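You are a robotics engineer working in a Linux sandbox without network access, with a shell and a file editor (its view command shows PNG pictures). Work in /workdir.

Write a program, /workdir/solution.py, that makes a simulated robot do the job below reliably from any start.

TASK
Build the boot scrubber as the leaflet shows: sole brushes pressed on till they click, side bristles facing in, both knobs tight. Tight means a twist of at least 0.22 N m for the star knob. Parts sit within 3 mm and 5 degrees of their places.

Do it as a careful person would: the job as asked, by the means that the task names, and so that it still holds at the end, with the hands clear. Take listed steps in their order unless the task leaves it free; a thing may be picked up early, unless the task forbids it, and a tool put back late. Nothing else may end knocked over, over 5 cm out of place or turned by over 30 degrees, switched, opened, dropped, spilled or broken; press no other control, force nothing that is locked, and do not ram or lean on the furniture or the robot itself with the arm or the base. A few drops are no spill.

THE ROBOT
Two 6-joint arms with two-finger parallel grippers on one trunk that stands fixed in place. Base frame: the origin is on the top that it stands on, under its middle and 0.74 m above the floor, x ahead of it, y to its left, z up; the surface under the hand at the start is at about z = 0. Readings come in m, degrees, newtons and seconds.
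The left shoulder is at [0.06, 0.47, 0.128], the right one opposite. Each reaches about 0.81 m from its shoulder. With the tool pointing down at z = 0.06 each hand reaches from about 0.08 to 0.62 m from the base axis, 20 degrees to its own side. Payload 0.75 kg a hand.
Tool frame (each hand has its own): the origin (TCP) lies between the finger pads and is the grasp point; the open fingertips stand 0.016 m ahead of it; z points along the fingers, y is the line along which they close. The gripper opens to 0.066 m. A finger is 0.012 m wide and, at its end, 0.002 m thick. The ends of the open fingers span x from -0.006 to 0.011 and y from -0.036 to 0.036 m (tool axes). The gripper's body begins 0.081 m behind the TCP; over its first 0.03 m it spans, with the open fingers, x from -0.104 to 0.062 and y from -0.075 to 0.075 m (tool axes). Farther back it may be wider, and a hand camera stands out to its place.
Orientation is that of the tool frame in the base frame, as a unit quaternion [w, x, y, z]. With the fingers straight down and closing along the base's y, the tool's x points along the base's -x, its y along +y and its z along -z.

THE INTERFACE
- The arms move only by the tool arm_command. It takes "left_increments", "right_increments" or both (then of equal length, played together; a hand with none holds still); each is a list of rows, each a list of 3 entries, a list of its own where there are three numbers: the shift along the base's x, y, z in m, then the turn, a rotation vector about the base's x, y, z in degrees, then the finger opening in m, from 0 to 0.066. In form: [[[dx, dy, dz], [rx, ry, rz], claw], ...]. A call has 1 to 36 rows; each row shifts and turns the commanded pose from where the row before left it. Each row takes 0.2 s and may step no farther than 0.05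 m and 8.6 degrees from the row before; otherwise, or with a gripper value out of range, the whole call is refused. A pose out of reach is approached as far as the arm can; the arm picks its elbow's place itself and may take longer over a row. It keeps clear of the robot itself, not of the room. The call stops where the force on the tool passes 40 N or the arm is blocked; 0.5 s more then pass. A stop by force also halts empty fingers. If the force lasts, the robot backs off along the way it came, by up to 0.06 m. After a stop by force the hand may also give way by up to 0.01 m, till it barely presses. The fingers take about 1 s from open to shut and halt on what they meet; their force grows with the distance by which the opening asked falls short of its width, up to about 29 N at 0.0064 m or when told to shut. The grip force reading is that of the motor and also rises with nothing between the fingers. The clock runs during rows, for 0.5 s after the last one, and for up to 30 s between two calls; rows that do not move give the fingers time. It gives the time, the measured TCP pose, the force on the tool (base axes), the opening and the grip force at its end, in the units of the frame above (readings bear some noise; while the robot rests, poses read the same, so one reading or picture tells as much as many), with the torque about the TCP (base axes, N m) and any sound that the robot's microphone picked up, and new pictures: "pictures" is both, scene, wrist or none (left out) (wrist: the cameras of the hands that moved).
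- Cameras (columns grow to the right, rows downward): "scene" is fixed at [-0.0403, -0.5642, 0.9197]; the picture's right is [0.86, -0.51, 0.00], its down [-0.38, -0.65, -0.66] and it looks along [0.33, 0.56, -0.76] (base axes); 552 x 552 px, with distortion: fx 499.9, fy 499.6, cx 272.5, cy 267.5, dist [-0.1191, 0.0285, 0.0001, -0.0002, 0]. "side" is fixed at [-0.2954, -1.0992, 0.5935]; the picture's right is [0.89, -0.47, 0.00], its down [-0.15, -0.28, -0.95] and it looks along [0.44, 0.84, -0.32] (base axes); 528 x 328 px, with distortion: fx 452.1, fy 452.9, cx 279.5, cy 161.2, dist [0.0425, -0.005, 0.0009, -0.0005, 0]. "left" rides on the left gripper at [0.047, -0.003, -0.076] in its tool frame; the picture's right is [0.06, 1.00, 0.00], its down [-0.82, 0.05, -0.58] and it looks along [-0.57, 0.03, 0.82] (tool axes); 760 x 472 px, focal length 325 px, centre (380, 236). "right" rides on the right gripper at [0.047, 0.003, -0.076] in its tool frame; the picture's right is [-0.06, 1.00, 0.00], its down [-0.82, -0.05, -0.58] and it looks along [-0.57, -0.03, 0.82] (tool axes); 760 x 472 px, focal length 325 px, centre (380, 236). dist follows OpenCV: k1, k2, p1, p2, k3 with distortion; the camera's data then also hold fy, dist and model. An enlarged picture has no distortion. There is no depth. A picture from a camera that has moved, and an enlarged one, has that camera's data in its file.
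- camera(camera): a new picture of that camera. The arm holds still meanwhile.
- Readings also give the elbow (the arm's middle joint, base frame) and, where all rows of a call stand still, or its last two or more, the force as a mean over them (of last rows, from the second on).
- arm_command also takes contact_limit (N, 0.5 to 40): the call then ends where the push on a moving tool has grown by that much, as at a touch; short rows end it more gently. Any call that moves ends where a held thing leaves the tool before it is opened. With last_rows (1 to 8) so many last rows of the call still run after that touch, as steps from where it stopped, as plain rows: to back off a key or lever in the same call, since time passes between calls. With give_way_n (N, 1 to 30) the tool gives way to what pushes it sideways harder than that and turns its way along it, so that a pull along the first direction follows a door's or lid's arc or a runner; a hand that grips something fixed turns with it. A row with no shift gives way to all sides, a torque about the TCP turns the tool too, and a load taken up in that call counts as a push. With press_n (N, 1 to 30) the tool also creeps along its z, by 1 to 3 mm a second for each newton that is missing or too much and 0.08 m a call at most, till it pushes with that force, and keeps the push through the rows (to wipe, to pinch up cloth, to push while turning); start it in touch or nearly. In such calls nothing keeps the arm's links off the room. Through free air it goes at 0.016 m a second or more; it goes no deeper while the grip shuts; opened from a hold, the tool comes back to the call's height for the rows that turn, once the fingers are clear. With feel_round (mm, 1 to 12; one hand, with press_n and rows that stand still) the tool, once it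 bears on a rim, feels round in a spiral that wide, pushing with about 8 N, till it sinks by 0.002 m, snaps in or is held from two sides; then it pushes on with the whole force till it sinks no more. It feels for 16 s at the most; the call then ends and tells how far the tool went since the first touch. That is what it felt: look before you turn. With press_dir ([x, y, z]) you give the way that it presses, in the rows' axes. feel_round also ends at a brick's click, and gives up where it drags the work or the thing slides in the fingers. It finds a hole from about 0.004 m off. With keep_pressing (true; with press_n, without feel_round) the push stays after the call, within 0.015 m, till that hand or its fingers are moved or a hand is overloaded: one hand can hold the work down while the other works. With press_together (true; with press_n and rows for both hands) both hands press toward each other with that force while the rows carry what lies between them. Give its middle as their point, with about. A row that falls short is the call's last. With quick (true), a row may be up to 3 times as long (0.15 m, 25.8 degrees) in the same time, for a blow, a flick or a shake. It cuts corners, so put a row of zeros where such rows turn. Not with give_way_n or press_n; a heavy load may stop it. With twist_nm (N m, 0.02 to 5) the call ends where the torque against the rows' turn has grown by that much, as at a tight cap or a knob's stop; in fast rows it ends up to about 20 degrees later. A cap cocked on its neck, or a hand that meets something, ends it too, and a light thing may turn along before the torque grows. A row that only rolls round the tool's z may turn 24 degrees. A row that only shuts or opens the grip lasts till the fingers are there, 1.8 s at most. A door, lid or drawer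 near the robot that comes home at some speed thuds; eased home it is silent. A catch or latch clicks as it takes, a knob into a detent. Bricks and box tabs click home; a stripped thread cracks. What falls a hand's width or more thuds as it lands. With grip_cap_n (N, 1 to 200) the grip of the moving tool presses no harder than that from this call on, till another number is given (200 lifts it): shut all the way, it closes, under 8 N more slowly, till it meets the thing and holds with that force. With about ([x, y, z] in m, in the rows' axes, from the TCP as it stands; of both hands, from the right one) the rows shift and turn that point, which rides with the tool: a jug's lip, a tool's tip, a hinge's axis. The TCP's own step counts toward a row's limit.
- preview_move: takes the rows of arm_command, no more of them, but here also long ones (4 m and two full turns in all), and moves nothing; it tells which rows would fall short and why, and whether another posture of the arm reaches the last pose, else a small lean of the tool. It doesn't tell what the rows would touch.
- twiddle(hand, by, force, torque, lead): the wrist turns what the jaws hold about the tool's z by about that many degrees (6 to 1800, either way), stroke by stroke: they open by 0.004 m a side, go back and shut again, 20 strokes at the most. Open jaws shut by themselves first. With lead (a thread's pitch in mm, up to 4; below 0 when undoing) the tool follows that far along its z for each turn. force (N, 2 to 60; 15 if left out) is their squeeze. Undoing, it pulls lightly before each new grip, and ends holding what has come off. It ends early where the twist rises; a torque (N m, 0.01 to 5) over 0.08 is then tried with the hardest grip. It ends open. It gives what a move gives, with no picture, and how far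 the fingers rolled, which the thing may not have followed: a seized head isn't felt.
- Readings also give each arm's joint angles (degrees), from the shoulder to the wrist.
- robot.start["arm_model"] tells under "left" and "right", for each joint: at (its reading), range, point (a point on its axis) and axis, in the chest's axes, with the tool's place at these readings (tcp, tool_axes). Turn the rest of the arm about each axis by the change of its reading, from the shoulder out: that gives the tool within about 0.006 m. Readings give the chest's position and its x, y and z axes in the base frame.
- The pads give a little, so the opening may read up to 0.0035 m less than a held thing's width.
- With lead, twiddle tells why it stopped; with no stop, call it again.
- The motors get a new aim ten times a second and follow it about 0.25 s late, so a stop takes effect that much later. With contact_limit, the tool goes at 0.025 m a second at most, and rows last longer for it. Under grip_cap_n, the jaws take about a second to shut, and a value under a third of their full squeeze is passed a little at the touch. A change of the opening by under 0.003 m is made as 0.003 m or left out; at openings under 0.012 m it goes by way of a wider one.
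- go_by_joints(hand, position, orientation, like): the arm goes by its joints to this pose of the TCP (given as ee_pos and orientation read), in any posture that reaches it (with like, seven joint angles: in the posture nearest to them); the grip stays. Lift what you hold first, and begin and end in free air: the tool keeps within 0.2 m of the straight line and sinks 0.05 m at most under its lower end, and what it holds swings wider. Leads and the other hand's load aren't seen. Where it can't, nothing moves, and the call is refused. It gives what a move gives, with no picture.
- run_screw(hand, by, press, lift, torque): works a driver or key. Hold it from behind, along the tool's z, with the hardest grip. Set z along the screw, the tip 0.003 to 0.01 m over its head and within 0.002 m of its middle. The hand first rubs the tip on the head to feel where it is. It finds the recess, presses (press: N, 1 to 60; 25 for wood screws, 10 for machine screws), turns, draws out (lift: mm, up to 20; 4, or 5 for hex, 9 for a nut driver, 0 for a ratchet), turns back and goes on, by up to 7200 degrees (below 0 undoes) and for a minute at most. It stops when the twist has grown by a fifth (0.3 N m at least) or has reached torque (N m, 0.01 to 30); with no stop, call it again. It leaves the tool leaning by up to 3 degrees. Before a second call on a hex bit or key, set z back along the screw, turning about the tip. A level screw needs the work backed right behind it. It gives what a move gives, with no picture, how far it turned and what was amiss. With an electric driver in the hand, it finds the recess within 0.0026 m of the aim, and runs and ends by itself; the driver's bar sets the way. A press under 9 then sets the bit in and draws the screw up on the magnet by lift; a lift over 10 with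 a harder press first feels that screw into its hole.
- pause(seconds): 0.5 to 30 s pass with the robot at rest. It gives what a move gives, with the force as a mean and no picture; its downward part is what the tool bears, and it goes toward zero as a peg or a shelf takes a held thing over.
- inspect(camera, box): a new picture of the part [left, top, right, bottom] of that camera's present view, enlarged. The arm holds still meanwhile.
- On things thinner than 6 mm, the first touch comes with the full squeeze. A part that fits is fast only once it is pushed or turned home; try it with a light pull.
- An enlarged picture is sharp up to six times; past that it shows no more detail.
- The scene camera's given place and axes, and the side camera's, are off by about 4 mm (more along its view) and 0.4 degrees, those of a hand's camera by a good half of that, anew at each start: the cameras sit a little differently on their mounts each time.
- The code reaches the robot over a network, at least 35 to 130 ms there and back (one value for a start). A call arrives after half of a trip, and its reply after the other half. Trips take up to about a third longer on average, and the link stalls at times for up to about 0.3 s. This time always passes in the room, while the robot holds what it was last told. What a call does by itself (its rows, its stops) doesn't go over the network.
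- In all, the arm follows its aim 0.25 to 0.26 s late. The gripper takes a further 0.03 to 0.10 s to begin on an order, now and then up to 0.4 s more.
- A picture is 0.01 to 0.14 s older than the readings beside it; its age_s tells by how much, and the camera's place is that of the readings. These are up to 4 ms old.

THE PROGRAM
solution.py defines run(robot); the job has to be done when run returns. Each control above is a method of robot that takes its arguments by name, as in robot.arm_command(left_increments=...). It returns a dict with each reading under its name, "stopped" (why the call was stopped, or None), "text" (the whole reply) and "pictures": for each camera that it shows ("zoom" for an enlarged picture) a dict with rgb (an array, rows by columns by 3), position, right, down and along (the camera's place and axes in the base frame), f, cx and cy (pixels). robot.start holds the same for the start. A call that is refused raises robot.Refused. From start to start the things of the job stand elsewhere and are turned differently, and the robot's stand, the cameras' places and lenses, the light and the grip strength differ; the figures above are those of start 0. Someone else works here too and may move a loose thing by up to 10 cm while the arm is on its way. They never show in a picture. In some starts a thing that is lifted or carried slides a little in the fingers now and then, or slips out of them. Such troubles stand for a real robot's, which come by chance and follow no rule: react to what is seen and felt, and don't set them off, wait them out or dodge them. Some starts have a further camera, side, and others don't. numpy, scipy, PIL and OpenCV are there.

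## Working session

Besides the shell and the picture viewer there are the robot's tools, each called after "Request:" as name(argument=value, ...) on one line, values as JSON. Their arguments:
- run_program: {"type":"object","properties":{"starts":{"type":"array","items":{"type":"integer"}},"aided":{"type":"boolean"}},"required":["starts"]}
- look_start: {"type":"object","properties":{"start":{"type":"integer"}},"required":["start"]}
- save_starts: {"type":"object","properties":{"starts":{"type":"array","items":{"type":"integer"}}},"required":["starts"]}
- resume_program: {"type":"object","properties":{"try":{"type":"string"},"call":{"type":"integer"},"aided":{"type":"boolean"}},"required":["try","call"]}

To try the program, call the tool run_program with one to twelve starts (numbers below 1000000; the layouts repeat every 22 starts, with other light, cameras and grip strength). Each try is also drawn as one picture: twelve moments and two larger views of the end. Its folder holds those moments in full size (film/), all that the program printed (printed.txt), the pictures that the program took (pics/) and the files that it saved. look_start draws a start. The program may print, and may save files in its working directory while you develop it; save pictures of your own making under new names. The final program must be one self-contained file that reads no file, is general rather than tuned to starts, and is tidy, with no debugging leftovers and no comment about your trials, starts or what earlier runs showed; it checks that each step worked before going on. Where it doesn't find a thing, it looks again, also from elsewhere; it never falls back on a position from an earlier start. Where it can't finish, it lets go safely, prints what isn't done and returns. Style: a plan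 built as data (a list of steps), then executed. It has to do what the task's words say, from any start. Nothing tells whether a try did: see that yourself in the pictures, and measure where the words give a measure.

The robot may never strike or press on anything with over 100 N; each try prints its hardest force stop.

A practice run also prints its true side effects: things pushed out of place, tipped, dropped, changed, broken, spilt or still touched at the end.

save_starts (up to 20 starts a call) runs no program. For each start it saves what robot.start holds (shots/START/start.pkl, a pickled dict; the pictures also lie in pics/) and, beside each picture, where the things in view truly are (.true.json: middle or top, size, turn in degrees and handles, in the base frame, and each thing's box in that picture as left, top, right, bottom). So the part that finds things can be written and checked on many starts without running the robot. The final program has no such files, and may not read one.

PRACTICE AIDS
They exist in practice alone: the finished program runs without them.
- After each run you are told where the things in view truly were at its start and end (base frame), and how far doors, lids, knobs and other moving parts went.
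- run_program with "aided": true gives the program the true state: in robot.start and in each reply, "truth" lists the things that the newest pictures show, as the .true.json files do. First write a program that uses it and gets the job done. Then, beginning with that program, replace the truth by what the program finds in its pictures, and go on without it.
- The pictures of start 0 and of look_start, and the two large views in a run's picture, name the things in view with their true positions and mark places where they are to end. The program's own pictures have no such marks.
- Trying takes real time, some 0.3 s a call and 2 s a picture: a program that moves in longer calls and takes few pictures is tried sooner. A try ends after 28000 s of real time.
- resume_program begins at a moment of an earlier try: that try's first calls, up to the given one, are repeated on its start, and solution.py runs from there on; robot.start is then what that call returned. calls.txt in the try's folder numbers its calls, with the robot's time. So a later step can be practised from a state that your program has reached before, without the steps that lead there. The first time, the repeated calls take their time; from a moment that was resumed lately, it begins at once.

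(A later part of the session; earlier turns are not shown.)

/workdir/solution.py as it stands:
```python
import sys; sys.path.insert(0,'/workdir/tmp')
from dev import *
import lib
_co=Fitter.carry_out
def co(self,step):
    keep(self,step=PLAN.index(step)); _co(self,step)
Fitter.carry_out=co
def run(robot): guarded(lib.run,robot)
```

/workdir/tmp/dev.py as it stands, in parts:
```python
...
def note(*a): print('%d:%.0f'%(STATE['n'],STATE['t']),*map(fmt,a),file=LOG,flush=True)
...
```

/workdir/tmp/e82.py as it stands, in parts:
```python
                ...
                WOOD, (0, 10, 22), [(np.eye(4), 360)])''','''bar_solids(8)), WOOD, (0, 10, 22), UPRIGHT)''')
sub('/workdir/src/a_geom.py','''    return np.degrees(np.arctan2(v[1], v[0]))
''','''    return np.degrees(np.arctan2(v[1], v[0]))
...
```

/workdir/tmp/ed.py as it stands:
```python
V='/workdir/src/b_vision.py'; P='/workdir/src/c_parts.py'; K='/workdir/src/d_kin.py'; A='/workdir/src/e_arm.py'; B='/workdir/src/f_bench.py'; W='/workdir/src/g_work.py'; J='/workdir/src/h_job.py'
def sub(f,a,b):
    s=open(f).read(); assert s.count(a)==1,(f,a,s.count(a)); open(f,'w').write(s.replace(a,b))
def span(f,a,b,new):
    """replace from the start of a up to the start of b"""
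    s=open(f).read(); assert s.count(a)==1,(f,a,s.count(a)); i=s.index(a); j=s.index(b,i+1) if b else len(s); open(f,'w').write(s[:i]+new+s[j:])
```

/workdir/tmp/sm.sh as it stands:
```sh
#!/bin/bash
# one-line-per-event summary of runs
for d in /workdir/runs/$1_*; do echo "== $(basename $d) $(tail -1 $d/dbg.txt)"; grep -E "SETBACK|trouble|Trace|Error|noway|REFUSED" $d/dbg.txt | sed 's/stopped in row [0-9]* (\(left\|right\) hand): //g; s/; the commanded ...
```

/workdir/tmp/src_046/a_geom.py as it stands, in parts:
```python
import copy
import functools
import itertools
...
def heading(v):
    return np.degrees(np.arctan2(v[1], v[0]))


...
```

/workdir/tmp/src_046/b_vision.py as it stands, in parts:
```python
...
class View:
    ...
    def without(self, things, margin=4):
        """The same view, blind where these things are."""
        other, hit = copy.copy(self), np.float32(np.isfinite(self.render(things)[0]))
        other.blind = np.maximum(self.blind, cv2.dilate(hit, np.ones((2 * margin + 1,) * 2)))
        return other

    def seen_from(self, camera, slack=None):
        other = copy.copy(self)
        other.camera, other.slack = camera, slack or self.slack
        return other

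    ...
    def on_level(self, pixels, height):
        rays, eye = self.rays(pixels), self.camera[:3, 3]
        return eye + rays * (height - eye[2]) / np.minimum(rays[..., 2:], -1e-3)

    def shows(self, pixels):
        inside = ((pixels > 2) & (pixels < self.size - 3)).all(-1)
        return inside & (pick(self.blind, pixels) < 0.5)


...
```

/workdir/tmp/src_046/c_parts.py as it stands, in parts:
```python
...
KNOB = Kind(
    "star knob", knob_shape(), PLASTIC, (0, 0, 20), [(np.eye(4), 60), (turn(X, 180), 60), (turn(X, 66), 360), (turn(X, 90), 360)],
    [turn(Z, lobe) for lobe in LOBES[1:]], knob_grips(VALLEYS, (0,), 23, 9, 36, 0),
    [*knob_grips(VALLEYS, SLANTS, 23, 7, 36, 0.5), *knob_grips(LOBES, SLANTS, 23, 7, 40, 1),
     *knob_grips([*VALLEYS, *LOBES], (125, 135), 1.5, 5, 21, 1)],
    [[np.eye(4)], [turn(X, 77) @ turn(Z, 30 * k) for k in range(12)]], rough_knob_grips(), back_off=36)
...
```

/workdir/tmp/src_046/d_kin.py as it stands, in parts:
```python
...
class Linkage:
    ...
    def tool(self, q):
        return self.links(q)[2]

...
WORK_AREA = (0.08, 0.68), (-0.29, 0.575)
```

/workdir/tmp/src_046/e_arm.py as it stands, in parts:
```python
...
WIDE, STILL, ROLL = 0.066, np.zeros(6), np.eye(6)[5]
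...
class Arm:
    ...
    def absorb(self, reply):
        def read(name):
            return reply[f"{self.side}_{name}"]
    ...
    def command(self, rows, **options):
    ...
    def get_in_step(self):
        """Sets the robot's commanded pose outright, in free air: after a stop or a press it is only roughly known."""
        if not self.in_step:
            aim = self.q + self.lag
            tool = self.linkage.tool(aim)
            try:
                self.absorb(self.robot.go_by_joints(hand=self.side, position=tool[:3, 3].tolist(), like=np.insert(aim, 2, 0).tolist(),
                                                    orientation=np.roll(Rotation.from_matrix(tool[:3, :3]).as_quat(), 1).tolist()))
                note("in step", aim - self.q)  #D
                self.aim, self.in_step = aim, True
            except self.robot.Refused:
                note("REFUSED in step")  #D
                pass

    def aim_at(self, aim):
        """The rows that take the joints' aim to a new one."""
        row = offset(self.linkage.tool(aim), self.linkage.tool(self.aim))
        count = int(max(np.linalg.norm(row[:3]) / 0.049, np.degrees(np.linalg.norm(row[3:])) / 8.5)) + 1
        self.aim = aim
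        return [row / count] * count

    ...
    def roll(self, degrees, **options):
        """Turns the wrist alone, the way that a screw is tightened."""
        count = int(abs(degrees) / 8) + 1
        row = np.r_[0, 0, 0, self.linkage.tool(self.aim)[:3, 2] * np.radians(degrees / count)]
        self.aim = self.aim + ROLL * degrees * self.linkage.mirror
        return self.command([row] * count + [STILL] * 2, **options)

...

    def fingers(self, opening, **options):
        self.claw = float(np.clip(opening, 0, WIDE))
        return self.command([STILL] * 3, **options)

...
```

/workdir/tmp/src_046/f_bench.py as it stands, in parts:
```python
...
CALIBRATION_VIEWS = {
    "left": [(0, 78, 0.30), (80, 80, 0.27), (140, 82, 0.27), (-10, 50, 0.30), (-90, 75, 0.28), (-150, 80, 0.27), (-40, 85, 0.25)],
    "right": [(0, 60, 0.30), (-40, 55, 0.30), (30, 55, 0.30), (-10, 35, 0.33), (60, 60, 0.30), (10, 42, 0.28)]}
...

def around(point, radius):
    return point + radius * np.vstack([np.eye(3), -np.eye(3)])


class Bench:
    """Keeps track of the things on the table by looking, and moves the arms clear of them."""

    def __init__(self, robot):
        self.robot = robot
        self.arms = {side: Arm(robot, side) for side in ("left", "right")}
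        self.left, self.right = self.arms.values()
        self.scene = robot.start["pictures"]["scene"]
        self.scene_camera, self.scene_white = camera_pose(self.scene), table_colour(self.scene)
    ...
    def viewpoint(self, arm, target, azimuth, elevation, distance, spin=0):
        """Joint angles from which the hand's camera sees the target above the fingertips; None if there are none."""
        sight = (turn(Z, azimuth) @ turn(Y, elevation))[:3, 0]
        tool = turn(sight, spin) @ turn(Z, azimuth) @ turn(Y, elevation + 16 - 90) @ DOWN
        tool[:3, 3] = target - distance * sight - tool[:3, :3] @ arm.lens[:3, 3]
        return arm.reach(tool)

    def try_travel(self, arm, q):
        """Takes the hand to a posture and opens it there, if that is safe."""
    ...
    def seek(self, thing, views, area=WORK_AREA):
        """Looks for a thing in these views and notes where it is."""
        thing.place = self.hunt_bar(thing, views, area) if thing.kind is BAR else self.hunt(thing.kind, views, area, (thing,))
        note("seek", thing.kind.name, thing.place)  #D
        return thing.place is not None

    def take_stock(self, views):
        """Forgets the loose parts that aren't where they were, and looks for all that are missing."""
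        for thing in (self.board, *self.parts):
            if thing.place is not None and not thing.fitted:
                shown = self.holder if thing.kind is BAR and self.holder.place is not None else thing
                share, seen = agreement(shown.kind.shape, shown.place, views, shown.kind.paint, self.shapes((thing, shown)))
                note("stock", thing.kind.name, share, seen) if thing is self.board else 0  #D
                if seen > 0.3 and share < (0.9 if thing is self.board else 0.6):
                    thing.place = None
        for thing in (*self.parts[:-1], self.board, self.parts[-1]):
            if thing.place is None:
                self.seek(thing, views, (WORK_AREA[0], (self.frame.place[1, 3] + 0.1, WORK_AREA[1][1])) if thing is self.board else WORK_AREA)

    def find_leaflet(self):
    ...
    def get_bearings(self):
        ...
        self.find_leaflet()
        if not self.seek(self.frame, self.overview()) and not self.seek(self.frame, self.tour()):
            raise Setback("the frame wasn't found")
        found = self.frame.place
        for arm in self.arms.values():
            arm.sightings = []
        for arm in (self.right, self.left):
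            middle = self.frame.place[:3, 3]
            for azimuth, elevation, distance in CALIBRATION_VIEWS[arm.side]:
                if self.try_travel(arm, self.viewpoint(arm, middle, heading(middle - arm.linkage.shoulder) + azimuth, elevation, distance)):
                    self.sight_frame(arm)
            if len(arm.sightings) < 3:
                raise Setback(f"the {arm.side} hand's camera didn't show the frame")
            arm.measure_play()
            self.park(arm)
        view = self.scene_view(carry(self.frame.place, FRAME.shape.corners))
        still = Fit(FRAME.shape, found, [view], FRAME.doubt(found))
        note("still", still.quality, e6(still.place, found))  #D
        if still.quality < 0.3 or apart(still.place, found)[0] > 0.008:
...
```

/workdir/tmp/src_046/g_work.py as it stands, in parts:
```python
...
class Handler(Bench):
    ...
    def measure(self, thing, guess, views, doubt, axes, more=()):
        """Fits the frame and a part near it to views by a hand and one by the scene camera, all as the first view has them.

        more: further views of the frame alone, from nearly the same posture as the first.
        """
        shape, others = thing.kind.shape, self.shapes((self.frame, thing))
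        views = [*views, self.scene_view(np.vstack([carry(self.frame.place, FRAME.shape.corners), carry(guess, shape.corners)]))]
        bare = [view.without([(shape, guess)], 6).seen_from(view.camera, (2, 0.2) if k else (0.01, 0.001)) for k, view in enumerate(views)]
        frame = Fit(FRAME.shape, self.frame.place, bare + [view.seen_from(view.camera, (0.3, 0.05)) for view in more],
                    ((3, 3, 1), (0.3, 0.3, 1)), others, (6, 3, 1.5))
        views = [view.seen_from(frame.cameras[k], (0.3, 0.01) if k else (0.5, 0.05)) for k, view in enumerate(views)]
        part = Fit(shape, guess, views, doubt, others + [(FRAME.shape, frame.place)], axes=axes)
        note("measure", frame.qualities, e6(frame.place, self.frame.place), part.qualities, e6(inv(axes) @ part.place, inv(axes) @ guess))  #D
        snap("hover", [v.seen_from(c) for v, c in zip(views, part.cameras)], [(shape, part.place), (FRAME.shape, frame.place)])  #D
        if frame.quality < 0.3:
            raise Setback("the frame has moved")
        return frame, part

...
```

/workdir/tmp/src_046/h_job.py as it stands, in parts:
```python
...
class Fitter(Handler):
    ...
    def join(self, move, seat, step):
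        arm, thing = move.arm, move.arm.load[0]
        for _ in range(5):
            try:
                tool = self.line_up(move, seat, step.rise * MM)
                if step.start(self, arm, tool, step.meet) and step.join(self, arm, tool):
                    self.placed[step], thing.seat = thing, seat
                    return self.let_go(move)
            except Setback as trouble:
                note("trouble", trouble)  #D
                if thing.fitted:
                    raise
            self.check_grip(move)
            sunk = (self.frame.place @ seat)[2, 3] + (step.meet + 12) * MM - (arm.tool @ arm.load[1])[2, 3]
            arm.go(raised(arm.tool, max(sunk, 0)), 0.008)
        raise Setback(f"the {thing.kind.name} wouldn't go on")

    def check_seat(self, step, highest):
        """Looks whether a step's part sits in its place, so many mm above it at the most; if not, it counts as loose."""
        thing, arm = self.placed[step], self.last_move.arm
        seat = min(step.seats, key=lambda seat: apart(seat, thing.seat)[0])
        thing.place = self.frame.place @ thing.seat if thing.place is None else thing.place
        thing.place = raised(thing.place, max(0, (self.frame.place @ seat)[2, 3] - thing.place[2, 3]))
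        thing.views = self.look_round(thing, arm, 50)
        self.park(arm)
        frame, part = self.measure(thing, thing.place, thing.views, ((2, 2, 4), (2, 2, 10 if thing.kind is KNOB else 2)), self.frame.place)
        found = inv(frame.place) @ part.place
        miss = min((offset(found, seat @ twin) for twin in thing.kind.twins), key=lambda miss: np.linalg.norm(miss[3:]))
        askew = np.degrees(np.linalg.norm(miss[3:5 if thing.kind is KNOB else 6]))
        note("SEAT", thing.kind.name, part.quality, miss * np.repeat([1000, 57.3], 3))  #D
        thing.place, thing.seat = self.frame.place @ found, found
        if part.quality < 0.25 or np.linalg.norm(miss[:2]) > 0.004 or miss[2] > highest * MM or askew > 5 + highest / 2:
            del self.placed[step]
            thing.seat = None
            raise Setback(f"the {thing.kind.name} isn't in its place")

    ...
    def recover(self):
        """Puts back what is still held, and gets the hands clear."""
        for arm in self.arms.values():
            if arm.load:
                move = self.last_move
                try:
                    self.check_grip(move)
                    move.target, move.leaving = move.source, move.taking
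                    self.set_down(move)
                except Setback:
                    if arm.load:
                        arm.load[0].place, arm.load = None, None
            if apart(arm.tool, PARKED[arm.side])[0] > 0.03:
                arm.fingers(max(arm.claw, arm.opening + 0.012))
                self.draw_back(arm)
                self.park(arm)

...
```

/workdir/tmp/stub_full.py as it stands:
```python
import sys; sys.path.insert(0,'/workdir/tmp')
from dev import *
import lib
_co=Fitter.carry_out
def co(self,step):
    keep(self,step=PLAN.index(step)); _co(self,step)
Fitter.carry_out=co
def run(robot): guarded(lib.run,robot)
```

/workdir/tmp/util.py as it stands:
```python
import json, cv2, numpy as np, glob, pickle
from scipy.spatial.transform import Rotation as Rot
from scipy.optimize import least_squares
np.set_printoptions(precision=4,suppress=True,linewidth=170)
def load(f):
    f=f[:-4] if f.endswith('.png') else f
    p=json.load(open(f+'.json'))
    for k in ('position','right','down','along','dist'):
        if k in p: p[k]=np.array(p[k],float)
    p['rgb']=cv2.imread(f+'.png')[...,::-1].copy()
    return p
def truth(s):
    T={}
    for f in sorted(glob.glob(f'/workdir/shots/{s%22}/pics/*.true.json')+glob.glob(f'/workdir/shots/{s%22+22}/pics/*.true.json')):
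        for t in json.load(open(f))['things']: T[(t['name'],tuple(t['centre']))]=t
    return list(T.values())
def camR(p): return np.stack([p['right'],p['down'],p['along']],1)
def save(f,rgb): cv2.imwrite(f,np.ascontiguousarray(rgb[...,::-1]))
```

Request:
run_program(starts=[105,106,88,90,95])

```text
start 105: the program ran to its end; ended at 1785 s after 736 calls; force stops 0; side effects: none; picture: runs/046_start105/film.png
truly, at the start (base frame, m): scrubber frame middle [0.271, 0.109, 0.061], turned 90.0 degrees; mud bar middle [0.448, 0.128, 0.038], turned -90.0 degrees; blue side brush middle [0.459, -0.119, 0.025], turned 159.0 degrees; blue side brush middle [0.257, -0.203, 0.033], turned -77.0 degrees; black sole brush middle [0.326, 0.334, 0.025], turned 113.0 degrees; yellow sole brush middle [0.308, 0.511, 0.017], turned 101.0 degrees; black sole brush middle [0.295, 0.41, 0.031], turned -85.0 degrees; star knob middle [0.501, 0.429, 0.015], turned 92.0 degrees; star knob middle [0.493, 0.287, 0.015], turned 88.0 degrees; sole brush board middle [0.341, 0.349, 0.004], turned -85.0 degrees; yellow glove cap middle [0.4, -0.385, 0.036], turned -90.0 degrees; blower unit middle [0.316, -0.6, 0.043], turned -90.0 degrees; blue filter cover middle [0.26, -0.348, 0.022], turned -90.0 degrees; orange boot nozzle middle [0.383, -0.311, 0.048], turned -90.0 degrees; short tube middle [0.475, -0.385, 0.052], turned -90.0 degrees; long tube middle [0.475, -0.311, 0.082], turned -90.0 degrees
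truly, at the end (base frame, m): scrubber frame middle [0.271, 0.109, 0.061], turned 90.0 degrees; mud bar middle [0.358, 0.108, 0.038], turned -90.0 degrees; blue side brush middle [0.252, 0.193, 0.085], turned 89.0 degrees; blue side brush middle [0.253, 0.025, 0.085], turned -90.0 degrees; black sole brush middle [0.253, 0.059, 0.031], turned -90.0 degrees; yellow sole brush middle [0.253, 0.109, 0.031], turned 90.0 degrees; black sole brush middle [0.253, 0.159, 0.031], turned -90.0 degrees; star knob middle [0.253, 0.009, 0.124], turned 0.0 degrees; star knob middle [0.252, 0.209, 0.124], turned 76.0 degrees; sole brush board middle [0.34, 0.349, 0.004], turned -85.0 degrees; air filter middle [0.26, -0.892, 0.019], turned 0.0 degrees; handle board middle [0.26, -1.08, 0.074], turned 0.0 degrees; long green panel middle [0.26, -1.12, 0.029], turned 0.0 degrees; bar holder middle [0.446, 0.128, 0.011], turned -89.0 degrees; orange boot nozzle middle [0.383, -0.889, 0.048], turned -90.0 degrees; filter board middle [0.36, -0.852, 0.012], turned -90.0 degrees
Done: yellow sole brush on the middle pins
Done: first black sole brush on outer pins
Setback: the left arm was stopped: stopped in row 5 (left hand): the held thing left the tool; the commanded pose is now the measured one
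Done: second black sole brush on outer pins
Done: mud bar in its slots
Done: first side brush on its stud
Done: second side brush on its stud
Done: first star knob tight
Done: second star knob tight

start 106: the program ran to its end; ended at 1444 s after 608 calls; force stops 0; side effects: none; picture: runs/046_start106/film.png
truly, at the start (base frame, m): scrubber frame middle [0.231, 0.118, 0.061], turned -3.0 degrees; mud bar middle [0.424, 0.012, 0.038], turned -105.0 degrees; blue side brush middle [0.184, -0.065, 0.033], turned 90.0 degrees; blue side brush middle [0.467, -0.216, 0.025], turned 90.0 degrees; black sole brush middle [0.179, 0.328, 0.025], turned -91.0 degrees; yellow sole brush middle [0.26, 0.276, 0.031], turned -88.0 degrees; black sole brush middle [0.39, 0.336, 0.025], turned -171.0 degrees; star knob middle [0.201, 0.492, 0.015], turned -60.0 degrees; star knob middle [0.437, 0.491, 0.015], turned -124.0 degrees; sole brush board middle [0.298, 0.341, 0.004], turned -88.0 degrees; yellow glove cap middle [0.4, -0.385, 0.036], turned -90.0 degrees; blower unit middle [0.316, -0.6, 0.043], turned -90.0 degrees; blue filter cover middle [0.26, -0.348, 0.022], turned -90.0 degrees; orange boot nozzle middle [0.383, -0.311, 0.048], turned -90.0 degrees; short tube middle [0.475, -0.385, 0.052], turned -90.0 degrees; long tube middle [0.475, -0.311, 0.082], turned -90.0 degrees
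truly, at the end (base frame, m): scrubber frame middle [0.231, 0.118, 0.061], turned -3.0 degrees; mud bar middle [0.227, 0.031, 0.038], turned 177.0 degrees; blue side brush middle [0.148, 0.14, 0.085], turned 177.0 degrees; blue side brush middle [0.316, 0.132, 0.085], turned -3.0 degrees; black sole brush middle [0.182, 0.139, 0.031], turned -3.0 degrees; yellow sole brush middle [0.232, 0.136, 0.031], turned -3.0 degrees; black sole brush middle [0.282, 0.134, 0.031], turned -3.0 degrees; star knob middle [0.132, 0.141, 0.124], turned -73.0 degrees; star knob middle [0.332, 0.131, 0.124], turned 165.0 degrees; sole brush board middle [0.298, 0.341, 0.004], turned -88.0 degrees; air filter middle [0.26, -0.892, 0.019], turned 0.0 degrees; handle board middle [0.26, -1.08, 0.074], turned 0.0 degrees; long green panel middle [0.26, -1.12, 0.029], turned 0.0 degrees; orange boot nozzle middle [0.383, -0.889, 0.048], turned -90.0 degrees; filter board middle [0.36, -0.852, 0.012], turned -90.0 degrees; yellow glove cap middle [0.4, -0.815, 0.036], turned -90.0 degrees
Done: yellow sole brush on the middle pins
Done: first black sole brush on outer pins
Done: second black sole brush on outer pins
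Done: mud bar in its slots
Done: first side brush on its stud
Done: second side brush on its stud
Done: first star knob tight
Done: second star knob tight

start 88: the program ran to its end; ended at 1728 s after 665 calls; force stops 0; side effects: none; picture: runs/046_start88/film.png
truly, at the start (base frame, m): scrubber frame middle [0.295, 0.108, 0.061], turned -92.0 degrees; mud bar middle [0.443, 0.147, 0.038], turned -89.0 degrees; blue side brush middle [0.326, -0.104, 0.032], turned -91.0 degrees; blue side brush middle [0.194, -0.197, 0.033], turned 106.0 degrees; black sole brush middle [0.284, 0.353, 0.031], turned -94.0 degrees; yellow sole brush middle [0.364, 0.505, 0.017], turned 84.0 degrees; black sole brush middle [0.288, 0.417, 0.031], turned -94.0 degrees; star knob middle [0.276, 0.293, 0.023], turned -114.0 degrees; star knob middle [0.548, 0.401, 0.015], turned 140.0 degrees; sole brush board middle [0.324, 0.35, 0.004], turned -94.0 degrees; yellow glove cap middle [0.4, -0.385, 0.036], turned -90.0 degrees; blower unit middle [0.316, -0.6, 0.043], turned -90.0 degrees; blue filter cover middle [0.26, -0.348, 0.022], turned -90.0 degrees; orange boot nozzle middle [0.383, -0.311, 0.048], turned -90.0 degrees; short tube middle [0.475, -0.385, 0.052], turned -90.0 degrees; long tube middle [0.475, -0.311, 0.082], turned -90.0 degrees
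truly, at the end (base frame, m): scrubber frame middle [0.294, 0.109, 0.061], turned -91.0 degrees; mud bar middle [0.206, 0.112, 0.038], turned -91.0 degrees; blue side brush middle [0.314, 0.193, 0.085], turned 89.0 degrees; blue side brush middle [0.309, 0.025, 0.085], turned -91.0 degrees; black sole brush middle [0.311, 0.058, 0.031], turned -91.0 degrees; yellow sole brush middle [0.312, 0.108, 0.031], turned -91.0 degrees; black sole brush middle [0.313, 0.158, 0.031], turned -91.0 degrees; star knob middle [0.31, 0.008, 0.124], turned -51.0 degrees; star knob middle [0.315, 0.208, 0.124], turned 48.0 degrees; sole brush board middle [0.324, 0.35, 0.004], turned -94.0 degrees; air filter middle [0.26, -0.892, 0.019], turned 0.0 degrees; handle board middle [0.26, -1.08, 0.074], turned 0.0 degrees; bar holder middle [0.441, 0.147, 0.011], turned -89.0 degrees; long green panel middle [0.26, -1.12, 0.029], turned 0.0 degrees; orange boot nozzle middle [0.383, -0.889, 0.048], turned -90.0 degrees; filter board middle [0.36, -0.852, 0.012], turned -90.0 degrees
Setback: the right hand's camera didn't show the frame
Done: yellow sole brush on the middle pins
Done: first black sole brush on outer pins
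Setback: the left arm was stopped: stopped in row 7 (left hand): the held thing left the tool; the commanded pose is now the measured one
Done: second black sole brush on outer pins
Done: mud bar in its slots
Setback: the right arm was stopped: stopped in row 5 (right hand): the held thing left the tool; the commanded pose is now the measured one
Done: first side brush on its stud
Done: second side brush on its stud
Done: first star knob tight
Done: second star knob tight

start 90: the program ran to its end; ended at 1426 s after 632 calls; force stops 0; side effects: none; picture: runs/046_start90/film.png
truly, at the start (base frame, m): scrubber frame middle [0.318, 0.105, 0.061], turned -92.0 degrees; mud bar middle [0.469, 0.143, 0.038], turned -88.0 degrees; blue side brush middle [0.186, -0.106, 0.033], turned -83.0 degrees; blue side brush middle [0.197, -0.193, 0.033], turned -83.0 degrees; black sole brush middle [0.524, 0.44, 0.017], turned 87.0 degrees; yellow sole brush middle [0.25, 0.276, 0.031], turned -90.0 degrees; black sole brush middle [0.231, 0.363, 0.025], turned 122.0 degrees; star knob middle [0.299, 0.507, 0.015], turned -51.0 degrees; star knob middle [0.41, 0.301, 0.023], turned -153.0 degrees; yellow glove cap middle [0.4, -0.385, 0.036], turned -90.0 degrees; blower unit middle [0.316, -0.6, 0.043], turned -90.0 degrees; blue filter cover middle [0.26, -0.348, 0.022], turned -90.0 degrees; sole brush board middle [0.291, 0.34, 0.004], turned -90.0 degrees; orange boot nozzle middle [0.383, -0.311, 0.048], turned -90.0 degrees; short tube middle [0.475, -0.385, 0.052], turned -90.0 degrees; long tube middle [0.475, -0.311, 0.082], turned -90.0 degrees
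truly, at the end (base frame, m): scrubber frame middle [0.318, 0.105, 0.061], turned -92.0 degrees; mud bar middle [0.23, 0.108, 0.038], turned -92.0 degrees; blue side brush middle [0.338, 0.188, 0.085], turned 87.0 degrees; blue side brush middle [0.333, 0.02, 0.085], turned -91.0 degrees; black sole brush middle [0.338, 0.154, 0.031], turned 88.0 degrees; yellow sole brush middle [0.336, 0.104, 0.031], turned -92.0 degrees; black sole brush middle [0.335, 0.054, 0.031], turned 88.0 degrees; star knob middle [0.333, 0.004, 0.124], turned -163.0 degrees; star knob middle [0.339, 0.204, 0.124], turned -161.0 degrees; sole brush board middle [0.291, 0.34, 0.004], turned -90.0 degrees; air filter middle [0.26, -0.892, 0.019], turned 0.0 degrees; handle board middle [0.26, -1.08, 0.074], turned 0.0 degrees; long green panel middle [0.26, -1.12, 0.029], turned 0.0 degrees; bar holder middle [0.467, 0.143, 0.011], turned -88.0 degrees; orange boot nozzle middle [0.383, -0.889, 0.048], turned -90.0 degrees; filter board middle [0.36, -0.852, 0.012], turned -90.0 degrees
Done: yellow sole brush on the middle pins
Done: first black sole brush on outer pins
Done: second black sole brush on outer pins
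Done: mud bar in its slots
Done: first side brush on its stud
Done: second side brush on its stud
Done: first star knob tight
Done: second star knob tight

start 95: the program ran to its end; ended at 1528 s after 684 calls; force stops 0; side effects: none; picture: runs/046_start95/film.png
truly, at the start (base frame, m): scrubber frame middle [0.216, 0.093, 0.061], turned 180.0 degrees; mud bar middle [0.433, 0.009, 0.038], turned -79.0 degrees; blue side brush middle [0.292, -0.1, 0.033], turned 58.0 degrees; blue side brush middle [0.232, -0.186, 0.033], turned -111.0 degrees; black sole brush middle [0.472, 0.492, 0.017], turned 105.0 degrees; yellow sole brush middle [0.492, 0.344, 0.017], turned 177.0 degrees; black sole brush middle [0.244, 0.386, 0.025], turned 73.0 degrees; star knob middle [0.36, 0.347, 0.023], turned -72.0 degrees; star knob middle [0.293, 0.285, 0.023], turned -149.0 degrees; sole brush board middle [0.334, 0.346, 0.004], turned -91.0 degrees; yellow glove cap middle [0.4, -0.385, 0.036], turned -90.0 degrees; blower unit middle [0.316, -0.6, 0.043], turned -90.0 degrees; blue filter cover middle [0.26, -0.348, 0.022], turned -90.0 degrees; orange boot nozzle middle [0.383, -0.311, 0.048], turned -90.0 degrees; short tube middle [0.475, -0.385, 0.052], turned -90.0 degrees; long tube middle [0.475, -0.311, 0.082], turned -90.0 degrees
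truly, at the end (base frame, m): scrubber frame middle [0.216, 0.093, 0.061], turned 180.0 degrees; mud bar middle [0.215, 0.181, 0.038], turned 180.0 degrees; blue side brush middle [0.132, 0.076, 0.085], turned -180.0 degrees; blue side brush middle [0.3, 0.074, 0.085], turned 0.0 degrees; black sole brush middle [0.166, 0.075, 0.031], turned -180.0 degrees; yellow sole brush middle [0.216, 0.075, 0.031], turned 0.0 degrees; black sole brush middle [0.266, 0.075, 0.031], turned 180.0 degrees; star knob middle [0.116, 0.075, 0.124], turned 167.0 degrees; star knob middle [0.316, 0.075, 0.124], turned 168.0 degrees; sole brush board middle [0.334, 0.346, 0.004], turned -91.0 degrees; air filter middle [0.26, -0.892, 0.019], turned 0.0 degrees; handle board middle [0.26, -1.08, 0.074], turned 0.0 degrees; long green panel middle [0.26, -1.12, 0.029], turned 0.0 degrees; orange boot nozzle middle [0.383, -0.889, 0.048], turned -90.0 degrees; filter board middle [0.36, -0.852, 0.012], turned -90.0 degrees; long green panel middle [0.26, -1.16, 0.029], turned 0.0 degrees
Done: yellow sole brush on the middle pins
Done: first black sole brush on outer pins
Setback: the part isn't held as it should be
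Done: second black sole brush on outer pins
Done: mud bar in its slots
Done: first side brush on its stud
Done: second side brush on its stud
Done: first star knob tight
Done: second star knob tight
```

```bash
cd /workdir; tmp/sm.sh 046; grep -c leant runs/046_*/dbg.txt; grep -E "sight|SETBACK" runs/046_start88/dbg.txt | head -12 | cut -c1-140; ls runs/046_start88 | head -20; for d in runs/046_*; do echo $d $(grep -E " nip" $d/dbg.txt | awk '{print $4}' | tr '\n' ' '); done
```

```text
== 046_start105 736:1785 real 1.89e+03 cpu 157
221:518 SETBACK the left arm was stopped: the held thing left the tool
== 046_start106 608:1444 real 1.58e+03 cpu 99.5
== 046_start88 665:1728 real 1.9e+03 cpu 186
14:35 SETBACK the right hand's camera didn't show the frame
197:478 SETBACK the left arm was stopped: the held thing left the tool
329:790 SETBACK the right arm was stopped: the held thing left the tool
== 046_start90 632:1426 real 1.55e+03 cpu 102
== 046_start95 684:1528 real 1.69e+03 cpu 107
253:460 SETBACK the part isn't held as it should be
runs/046_start105/dbg.txt:0
runs/046_start106/dbg.txt:0
runs/046_start88/dbg.txt:0
runs/046_start90/dbg.txt:0
runs/046_start95/dbg.txt:0
8:21 sight right 0.426 [-3.34 30.2 5.79 4.95 28.7 -49.6]
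10:25 sight right 0.881 [-9.61 14.2 2.40 44.0 44.2 -8.11]
12:30 sight right 0.497 [-0.87 8.32 -0.23 -17.8 -0.78 -3.96]
14:35 sight right 0.771 [-0.09 -0.76 0.57 4.75 -6.33 -6.48]
14:35 SETBACK the right hand's camera didn't show the frame
28:69 sight right 0.839 [5.95 -1.37 4.46 6.33 3.62 -13.8]
30:73 sight right 0.835 [2.90 -0.06 0.22 -4.68 -5.11 -2.09]
32:79 sight right 0.843 [0.50 0.19 -0.11 0.68 1.58 -3.53]
34:84 sight right 0.748 [1.13 -0.07 -1.11 -0.14 -3.27 -3.62]
41:104 sight left 0.789 [-14.0 11.3 0.25 6.49 32.2 -38.1]
43:109 sight left 0.797 [3.38 0.47 -0.48 -5.23 6.91 0.46]
45:114 sight left 0.832 [0.02 0.51 0.06 -4.54 1.25 0.36]
calls.txt
dbg.txt
film
film.png
k073.pkl
k108.pkl
k133.pkl
k147.pkl
k183.pkl
k201.pkl
k216.pkl
k250.pkl
k265.pkl
k314.pkl
k334.pkl
k372.pkl
k417.pkl
k431.pkl
k453.pkl
k468.pkl
runs/046_start105 0.182 0.286 0.304 0.413 0.545 0.288 0.34 0.437
runs/046_start106 0.29 0.328 0.379 0.453 0.217 0.263 0.354 0.434
runs/046_start88 0.272 0.331 0.413 0.463 0.205 0.28 0.364 0.446
runs/046_start90 0.274 0.32 0.423 0.228 0.268 0.314 0.445
runs/046_start95 0.266 0.335 0.385 0.465 0.306 0.33 0.399 0.515
```

```bash
cd /workdir; sed -n 140,395p src/b_vision.py; cat tmp/build.py
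```

```text
        near = np.flatnonzero(np.linalg.norm(np.cross(unit(own_rays), shape.middle - own_eye), axis=1) < shape.radius)
        for solid in shape.solids if len(near) else ():
            hit = solid.entry(own_eye, own_rays[near])
            paint[near[hit < depth[near]]] = solid.paint
            depth[near] = np.minimum(depth[near], hit)
    return depth, paint


# ---------------------------------------------------------------- pictures

def ramp(value, low, high):
    return np.clip((value - low) / (high - low), 0, 1)


def camera_pose(picture):
    axes = np.stack([picture["right"], picture["down"], picture["along"]], 1)
    return pose(picture["position"], Rotation.from_matrix(axes).as_matrix())


def table_colour(picture):
    """The colour that a camera gives the bare table: that of the brighter, nearly grey spots in the middle of the top."""
    view = View(picture, camera_pose(picture), np.ones(3), None)
    pixels = view.project(grid((0.14, 0.5), (-0.27, 0.55), 0.005))
    colours = pick(cv2.blur(np.float32(view.rgb), (5, 5)), pixels[view.shows(pixels)]) + 4
    grey = colours[(np.abs(np.log(colours / colours[:, 1:2])) < 0.28).all(1) & (colours[:, 1] > 50)]
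    return np.median(grey[grey[:, 1] >= np.median(grey[:, 1])], axis=0) * (0.995, 1, 1.012)


class View:
    """A picture with its camera's pose, and for each pixel how well it suits each paint."""

    def __init__(self, picture, camera, white, slack):
        self.camera, self.rgb, self.slack = camera, picture["rgb"], slack
        self.f, self.centre = picture["f"], np.array([picture["cx"], picture["cy"]]) - 0.5
        self.size = np.array(self.rgb.shape[1::-1])
        self.blind = np.zeros(self.rgb.shape[:2], np.float32)
        light = (self.rgb.astype(np.float32) + 4) / np.float32(white)
        self.tone = cv2.GaussianBlur(light, (0, 0), 0.7)
        red, green, blue = cv2.split(np.log(cv2.GaussianBlur(light, (0, 0), 1.0)))
        a, b = red - green, blue - green
        hue, strength = np.degrees(np.arctan2(-b, a)) % 360, np.hypot(a, b)

        def hued(low, high, least):
            return ramp(hue, low - 4, low + 4) * ramp(hue, high + 4, high - 4) * ramp(strength, least / 2, least * 1.5)

        black = ramp(green, -0.6, -0.85) * ramp(a - b + 0.42 * (green + 0.85), 0.04, -0.04) * ramp(strength, 0.46, 0.32)
        yellow = hued(70, 98, 0.32) * (1 - black)
        wood = ramp(a - b, 0.08, 0.18) * ramp(a, -0.02, 0.03) * (1 - yellow) * (1 - black)
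        steel = ramp(a - b, 0.2, 0.08) * ramp(strength, 0.36, 0.2) * ramp(green, -1.5, -1.0)
        shine = ramp(b - a, 0.02, 0.08) * ramp(strength, 0.3, 0.2) * ramp(green, -0.8, -0.5)
        sheen = ramp(b - a, 0.04, 0.1) * ramp(strength, 0.3, 0.2) * ramp(green, -0.15, -0.35)
        dent = cv2.morphologyEx(green, cv2.MORPH_BLACKHAT, np.ones((int(0.07 * self.f) | 1,) * 2))
        self.paints = [hued(130, 188, 0.2), wood, yellow, hued(212, 275, 0.36), black, steel, shine,
                       ramp(dent, 0.25, 0.55), np.minimum(steel + wood, 1), np.maximum(black, sheen)]

    def render(self, things):
        """The depth and the paint that these things would have at each pixel."""
        columns, rows = (np.arange(1.5, size, 4) for size in self.size)
        rays = self.rays(np.stack(np.meshgrid(columns, rows), -1)).reshape(-1, 3)
        return [cv2.resize(np.float32(image).reshape(len(rows), -1), tuple(self.size.tolist()), interpolation=cv2.INTER_NEAREST)
                for image in cast(things, self.camera[:3, 3], rays)]

    def without(self, things, margin=4):
        """The same view, blind where these things are."""
        other, hit = copy.copy(self), np.float32(np.isfinite(self.render(things)[0]))
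        other.blind = np.maximum(self.blind, cv2.dilate(hit, np.ones((2 * margin + 1,) * 2)))
        return other

    def seen_from(self, camera, slack=None):
        other = copy.copy(self)
        other.camera, other.slack = camera, slack or self.slack
        return other

    def project(self, points, camera=None):
        local = carry(inv(self.camera if camera is None else camera), points)
        return self.f * local[..., :2] / np.maximum(local[..., 2:], 1e-3) + self.centre

    def rays(self, pixels):
        flat = (np.asarray(pixels, float) - self.centre) / self.f
        return np.concatenate([flat, np.ones(flat.shape[:-1] + (1,))], -1) @ self.camera[:3, :3].T

    def on_level(self, pixels, height):
        rays, eye = self.rays(pixels), self.camera[:3, 3]
        return eye + rays * (height - eye[2]) / np.minimum(rays[..., 2:], -1e-3)

    def shows(self, pixels):
        inside = ((pixels > 2) & (pixels < self.size - 3)).all(-1)
        return inside & (pick(self.blind, pixels) < 0.5)


def pick(image, pixels, border=cv2.BORDER_REPLICATE):
    """The image's values at these pixels."""
    flat = np.asarray(pixels, np.float32).reshape(-1, 2)
    padded = np.vstack([flat, np.zeros((-len(flat) % 512 + 512, 2), np.float32)]).reshape(-1, 512, 2)
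    values = cv2.remap(image, padded, None, cv2.INTER_LINEAR, borderMode=border)
    return values.reshape((-1,) + image.shape[2:])[:len(flat)].reshape(pixels.shape[:-1] + image.shape[2:])


# ---------------------------------------------------------------- fitting shapes to pictures

class Edges:
    """The edges of a shape that a view should show, each with the likeliest edges found across it."""

    def __init__(self, view, shape, place, others=(), reach=8):
        self.view, eye = view, view.camera[:3, 3]
        points, steps, left, right, sharp, paint, ragged = shape.outline
        to_eye = carry(inv(place), eye) - points
        sees_left, sees_right = (left * to_eye).sum(1) > 0, (right * to_eye).sum(1) > 0
        depth, pixels = (carry(place, points) - eye) @ view.camera[:3, 2], view.project(carry(place, points))
        along = view.project(carry(place, points + steps)) - pixels
        outward = view.project(carry(place, points + 0.5 * MM * unit(left + right))) - pixels
        normals = unit(along) @ [[0, 1], [-1, 0]]
        normals *= np.sign((outward * normals).sum(1))[:, None]
        index = np.flatnonzero(((sees_left ^ sees_right) | (sees_left & sees_right & sharp)) & (depth > 0.01) &
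                               view.shows(pixels + 3 * normals) & view.shows(pixels - 3 * normals))
        rays = view.rays(np.vstack([pixels[index] + side * normals[index] for side in (0, -1, 1)]))
        sight, seen = (v.reshape(3, -1) for v in cast([(shape, place), *others], eye, rays))
        keep = (sight[0] > depth[index] - 0.5 * MM) & (seen[1] == paint[index])
        keep &= (ragged[index] < FUZZY) | (seen[1] != seen[2])
        self.index, self.inner, self.outer = index[keep], seen[1][keep], seen[2][keep]
        self.points, self.pixels, self.normals = points[self.index], pixels[self.index], normals[self.index]
        self.fuzzy = (ragged[self.index] >= FUZZY) & (self.inner != BLACK)
        self.ragged = (ragged * view.f / depth)[self.index]
        self.share = np.minimum(1.0, np.linalg.norm(along[self.index], axis=1) / 6)
        self.search(reach)

    def search(self, reach, most=3, band=4):
        view, count = self.view, len(self.index)
        self.found, self.score = np.zeros((count, most)), np.zeros((count, most))
        if not count:
            return
        places = np.arange(-reach - band, reach + band + 1)
        lines = self.pixels[:, None] + places[:, None] * self.normals[:, None]
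        side = (self.normals @ [[0, 1], [-1, 0]])[:, None]
        tone = sum(pick(view.tone, lines + k * side) for k in (-2, -1, 0, 1, 2)) / 5
        suits = np.zeros(lines.shape[:2])
        for paint in np.unique(self.inner):
            own = self.inner == paint
            suits[own] = sum(pick(view.paints[paint], lines[own] + k * side[own]) for k in (-3, 0, 3)) / 3
        fading = np.maximum(-np.gradient(cv2.GaussianBlur(suits, (7, 1), 1.5), axis=1), 0)
        slope = np.where(self.fuzzy[:, None], fading, np.linalg.norm(np.gradient(tone, axis=1), axis=2))
        contrast = slope / np.where(self.fuzzy[:, None], 1.0, tone.mean(2) + 0.25)
        total, k = np.cumsum(suits, axis=1), np.arange(band + 1, len(places) - band)
        inside, outside = (total[:, k - 2] - total[:, k - band - 1]) / (band - 1), (total[:, k + band] - total[:, k + 1]) / (band - 1)
        alike = (self.inner == self.outer)[:, None]
        gate = np.where(alike, 0.5 * np.minimum(inside, outside), np.maximum(inside - outside, 0.25 * inside))
        peak = (slope[:, k] >= slope[:, k - 1]) & (slope[:, k] > slope[:, k + 1])
        score = peak * gate * ramp(contrast[:, k], 0.015, 0.09) * view.shows(lines[:, k])
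        bend = slope[:, k - 1] - 2 * slope[:, k] + slope[:, k + 1]
        exact = places[k] + (slope[:, k - 1] - slope[:, k + 1]) / (2 * np.minimum(bend, -1e-9)) * peak
        best = np.argsort(-score, axis=1)[:, :most]
        self.found, self.score = np.take_along_axis(exact, best, 1), np.take_along_axis(score, best, 1)

    def moved(self, place, camera=None):
        """How far each edge point has moved across its edge, in pixels, with the thing and camera at these poses."""
        return ((self.view.project(carry(place, self.points), camera) - self.pixels) * self.normals).sum(1)

    def slopes(self, place, camera):
        """How those distances grow with small steps of the thing (six columns) and of the camera (six more)."""
        points = carry(place, self.points)
        local = carry(inv(camera), points)
        flat = (self.normals * local[:, :2]).sum(1) / local[:, 2]
        way = (np.c_[self.normals, -flat] * self.view.f / local[:, 2:]) @ camera[:3, :3].T
        return np.c_[way, np.cross(points - place[:3, 3], way), -way, -np.cross(points - camera[:3, 3], way)]

    def pull(self, moved, blur):
        """Each point's distance from the edge that it probably belongs to, its weight, and how well it matches."""
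        spread = np.hypot(blur, self.ragged)[:, None]
        gap = self.found - moved[:, None]
        like = self.score * np.exp(-0.5 * (gap / spread) ** 2)
        match = like.sum(1)
        return (like * gap).sum(1) / (match + 1e-9), self.share * match / (match + 0.1) / spread[:, 0] ** 2, match


class Fit:
    """The pose of a shape that best suits some views, each of whose cameras may be off by its slack.

    doubt: how far the guess may be off, in mm and degrees, along the given axes; reaches: how far to look for edges, in mm.
    """

    def __init__(self, shape, guess, views, doubt, others=(), reaches=(10, 5, 2.5, 1.2), axes=np.eye(4)):
        self.place, self.cameras = guess, [v.camera for v in views]
        firmness = np.diag(np.concatenate([spread(*doubt)] + [spread(*v.slack) for v in views]) ** -2)
        both = np.kron(np.eye(2), axes[:3, :3])
        firmness[:6, :6] = both @ firmness[:6, :6] @ both.T
        for reach in reaches:
            spans = [int(np.clip(reach * MM * v.f / np.linalg.norm(c[:3, 3] - guess[:3, 3]), 3, 40))
                     for v, c in zip(views, self.cameras)]
            self.edges = [Edges(v.seen_from(c), shape, self.place, others, span) for v, c, span in zip(views, self.cameras, spans)]
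            for blur in np.geomspace(0.5, 0.125, 5):
                away = np.concatenate([offset(self.place, guess)] + [offset(c, v.camera) for c, v in zip(self.cameras, views)])
                normal, drive, matches = firmness.copy(), -firmness @ away, []
                for k, (edges, camera) in enumerate(zip(self.edges, self.cameras)):
                    gap, weight, match = edges.pull(edges.moved(self.place, camera), max(blur * spans[k], 0.6))
                    weight = weight * np.where((edges.inner == edges.outer) & (reach > 6), 0.1, 1.0)
                    slopes, own = edges.slopes(self.place, camera), np.r_[0:6, 6 * k + 6:6 * k + 12]
                    normal[np.ix_(own, own)] += slopes.T @ (weight[:, None] * slopes)
                    drive[own] += slopes.T @ (weight * gap)
                    matches.append(ramp(match, 0.03, 0.4))
                step = np.linalg.solve(normal, drive).reshape(-1, 6)
                self.place = nudged(self.place, step[0])
                self.cameras = [nudged(c, s) for c, s in zip(self.cameras, step[1:])]
        self.covariance = np.linalg.inv(normal)[:6, :6]
        shares = [e.share * (e.inner != e.outer) for e in self.edges]
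        self.qualities = [share @ match / (share.sum() + 5) for share, match in zip(shares, matches)]
        self.quality = np.concatenate(shares) @ np.concatenate(matches) / (np.concatenate(shares).sum() + 5)


def spread(mm, degrees):
    """Six standard deviations from one or three in mm and one or three in degrees."""
    return np.r_[np.broadcast_to(mm, 3) * MM, np.radians(np.broadcast_to(degrees, 3))]


def cover(shape, poses, spots, views, halo=None):
    """For each pose shifted by each spot, the area that the views show in the shape's own paints, less that in others.

    With a halo (a distance), a paint counts for less where there is more of it around.
    """
    scores, (points, areas, paints) = np.zeros((len(poses), len(spots))), shape.skin
    for view in views:
        to_eye = view.camera[:3, 3] - spots - poses[0][:3, 3]
        local_spots, proofs = np.float32(carry(inv(view.camera), spots)), {}
        for paint in set(paints):
            most = {WOOD: 1 if halo else 0.1, STEEL: 0.1, GLOSS: 0, HOLE: 0, SHINE: 3}.get(paint, 1)
            proof = np.minimum((4 if paint == SHINE else 2) * view.paints[paint] - 1, most)
            if halo and most > 0.1:
                width = int(2 * halo * view.f / np.linalg.norm(to_eye, axis=1).mean()) * 2 + 1
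                proof -= 0.9 * cv2.blur(view.paints[paint] * (1 - view.blind), (width, width)) * view.paints[paint]
            proofs[paint] = proof * (1 - view.blind)
        for k, place in enumerate(poses):
            ways = unit(to_eye) @ place[:3, :3]
            facing = (ways @ areas.T) * shape.unhidden[(ways @ ALL_ROUND.T).argmax(1)]
            for paint, proof in proofs.items():
                own = (paints == paint) & (facing.max(0) > 0)
                local = local_spots[:, None] + np.float32(carry(place, points[own]) @ view.camera[:3, :3])
                pixels = view.f * local[..., :2] / np.maximum(local[..., 2:], 1e-3) + np.float32(view.centre)
                scores[k] += (pick(proof, pixels, cv2.BORDER_CONSTANT) * np.maximum(facing[:, own], 0)).sum(1)
    return scores


def grid(xs, ys, step):
    x, y = np.meshgrid(*(np.arange(low, high + step / 2, step) for low, high in (xs, ys)))
    return np.c_[x.ravel(), y.ravel(), np.zeros(x.size)]


def sharpen(shape, place, views, step, halo=None):
    """The pose nearby, on the same level, that covers the shape's paints best."""
    for size, degrees in ((step / 2, 4.0), (step / 5, 1.5)):
        poses = [nudged(place, np.radians([0, 0, 0, 0, 0, k * degrees])) for k in range(-2, 3)]
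        spots = grid((-2 * size, 2 * size), (-2 * size, 2 * size), size)
        scores = cover(shape, poses, spots, views, halo) * (1 - 0.002 * np.linalg.norm(spots, axis=1) / size)
        k, i = np.unravel_index(scores.argmax(), scores.shape)
        place = pose(spots[i]) @ poses[k]
    return place


import glob,re,subprocess,sys
head='''"""Builds the boot scrubber.

The frame and the parts are found by fitting their shapes to the cameras' pictures; the arms are calibrated on the frame.
PLAN, at the end, lists the steps. Each step fetches a part, turns it over if need be, joins it and checks the result.
"""
'''
text=head+''.join(open(f).read() for f in sorted(glob.glob('/workdir/src/*.py')))
lines=[l for l in text.split('\n') if not l.rstrip().endswith('#D')]
out='\n'.join(lines)
open(sys.argv[1] if len(sys.argv)>1 else '/workdir/solution.py','w').write(out)
compile(out,'solution','exec')
for w in r"note\( keep\( snap\( sys\. fmt\( e6\( \.force open\(".split():
    for i,l in enumerate(lines):
        if re.search(r'(?<![a-z_])'+w,l): print('LEFT',i+1,l)
print(len(lines),'lines; longest',max(map(len,lines)), sum(len(l)>140 for l in lines))
```

```bash
cd /workdir/tmp; cat > e48.py <<'E'
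from ed import *
sub(J,'''            except Setback as trouble:
                note("trouble", trouble)  #D
                if thing.fitted:''','''            except Setback:
                note("trouble", sys.exc_info()[1])  #D
                if thing.fitted:''')
span(A,'            try:\n                self.absorb(self.robot.go_by_joints','    def aim_at','''            with contextlib.suppress(self.robot.Refused):
                self.absorb(self.robot.go_by_joints(hand=self.side, position=tool[:3, 3].tolist(), like=np.insert(aim, 2, 0).tolist(),
                                                    orientation=np.roll(Rotation.from_matrix(tool[:3, :3]).as_quat(), 1).tolist()))
                note("in step", aim - self.q)  #D
                self.aim, self.in_step = aim, True
            self.in_step or note("REFUSED in step")  #D

''')
sub('/workdir/src/a_geom.py','import copy\n','import contextlib\nimport copy\n')
sub(A,'''    def fingers(self, opening, **options):
        self.claw = float(np.clip(opening, 0, WIDE))
        return self.command([STILL] * 3, **options)''','''    def fingers(self, opening):
        self.claw = float(np.clip(opening, 0, WIDE))
        self.command([STILL] * 3)''')
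E
python e48.py; python build.py /tmp/sol.py; python -m pyflakes /tmp/sol.py 2>&1 | head; python - <<'E'
import re,ast,collections
s=open('/tmp/sol.py').read(); t=ast.parse(s)
names=set()
for n in ast.walk(t):
    if isinstance(n,(ast.FunctionDef,ast.ClassDef)): names.add(n.name)
    if isinstance(n,ast.Name) and isinstance(n.ctx,ast.Store): names.add(n.id)
    if isinstance(n,ast.Attribute) and isinstance(n.ctx,ast.Store): names.add(n.attr)
    if isinstance(n,ast.arg): names.add(n.arg)
loads=collections.Counter()
for n in ast.walk(t):
    if isinstance(n,ast.Name) and isinstance(n.ctx,ast.Load): loads[n.id]+=1
    if isinstance(n,ast.Attribute) and isinstance(n.ctx,ast.Load): loads[n.attr]+=1
print([n for n in names if not loads[n]])
for f in ast.walk(t):
    if isinstance(f,ast.FunctionDef):
        st={n.id for n in ast.walk(f) if isinstance(n,ast.Name) and isinstance(n.ctx,ast.Store)}|{a.arg for a in f.args.args}
        ld={n.id for n in ast.walk(f) if isinstance(n,ast.Name) and isinstance(n.ctx,ast.Load)}
        u=st-ld-{'_','self'}
        if u: print(f.name,u)
for i,l in enumerate(s.split('\n')):
    if len(l)>138: print(i,len(l),l[:80])
E
```

```text
2012 lines; longest 142 1
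python3.13: No module named pyflakes
['_', 'on_level', 'around']
start_thread {'tool'}
1243 142                 self.seek(thing, views, (WORK_AREA[0], (self.frame.place[1, 3] +
1277 140                 if self.try_travel(arm, self.viewpoint(arm, middle, heading(midd
1691 139         bare = [view.without([(shape, guess)], 6).seen_from(view.camera, (2, 0.2
1925 139         frame, part = self.measure(thing, thing.place, thing.views, ((2, 2, 4), 
```

```bash
cd /workdir/tmp; grep -n "on_level\|around(" lib.py dev.py util.py; cat > e49.py <<'E'
from ed import *
span(V,'    def on_level(self, pixels, height):','    def shows(','')
span(B,'def around(point, radius):','class Bench:','')
sub(B,'''        for thing in (*self.parts[:-1], self.board, self.parts[-1]):
            if thing.place is None:
                self.seek(thing, views, (WORK_AREA[0], (self.frame.place[1, 3] + 0.1, WORK_AREA[1][1])) if thing is self.board else WORK_AREA)
''','''        left_of_frame = WORK_AREA[0], (self.frame.place[1, 3] + 0.1, WORK_AREA[1][1])
        for thing in (*self.parts[:-1], self.board, self.parts[-1]):
            if thing.place is None:
                self.seek(thing, views, left_of_frame if thing is self.board else WORK_AREA)
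''')
sub(B,'''            for azimuth, elevation, distance in CALIBRATION_VIEWS[arm.side]:
                if self.try_travel(arm, self.viewpoint(arm, middle, heading(middle - arm.linkage.shoulder) + azimuth, elevation, distance)):
''','''            ahead = heading(middle - arm.linkage.shoulder)
            for azimuth, elevation, distance in CALIBRATION_VIEWS[arm.side]:
                if self.try_travel(arm, self.viewpoint(arm, middle, ahead + azimuth, elevation, distance)):
''')
sub(W,'''        bare = [view.without([(shape, guess)], 6).seen_from(view.camera, (2, 0.2) if k else (0.01, 0.001)) for k, view in enumerate(views)]
''','''        bare = [view.without([(shape, guess)], 6).seen_from(view.camera, (2, 0.2) if k else (0.01, 0.001))
                for k, view in enumerate(views)]
''')
sub(J,'''        frame, part = self.measure(thing, thing.place, thing.views, ((2, 2, 4), (2, 2, 10 if thing.kind is KNOB else 2)), self.frame.place)
''','''        doubt = (2, 2, 4), (2, 2, 10 if thing.kind is KNOB else 2)
        frame, part = self.measure(thing, thing.place, thing.views, doubt, self.frame.place)
''')
E
python e49.py; python build.py /tmp/sol.py; cd ..; grep -E "sight|SETBACK|seek frame" runs/046_start88/dbg.txt | head -3 | cut -c1-140; grep -h "seek frame" runs/04[0-6]_start*/dbg.txt | wc -l; grep -h " sight " runs/04[0-6]_start*/dbg.txt | awk '{print $3, ($4<0.5)}' | sort | uniq -c
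```

```text
2008 lines; longest 138 0
5:6 seek frame <291.2 103.5 -4.0|y-1.4 t0.2>
8:21 sight right 0.426 [-3.34 30.2 5.79 4.95 28.7 -49.6]
10:25 sight right 0.881 [-9.61 14.2 2.40 44.0 44.2 -8.11]
30
    117 left 0
      3 left 1
     93 right 0
      4 right 1
```

```bash
cd /workdir; cp tmp/stub_full.py solution.py; rm -rf tmp/src_047; cp -r src tmp/src_047
```

```text
(no output)
```

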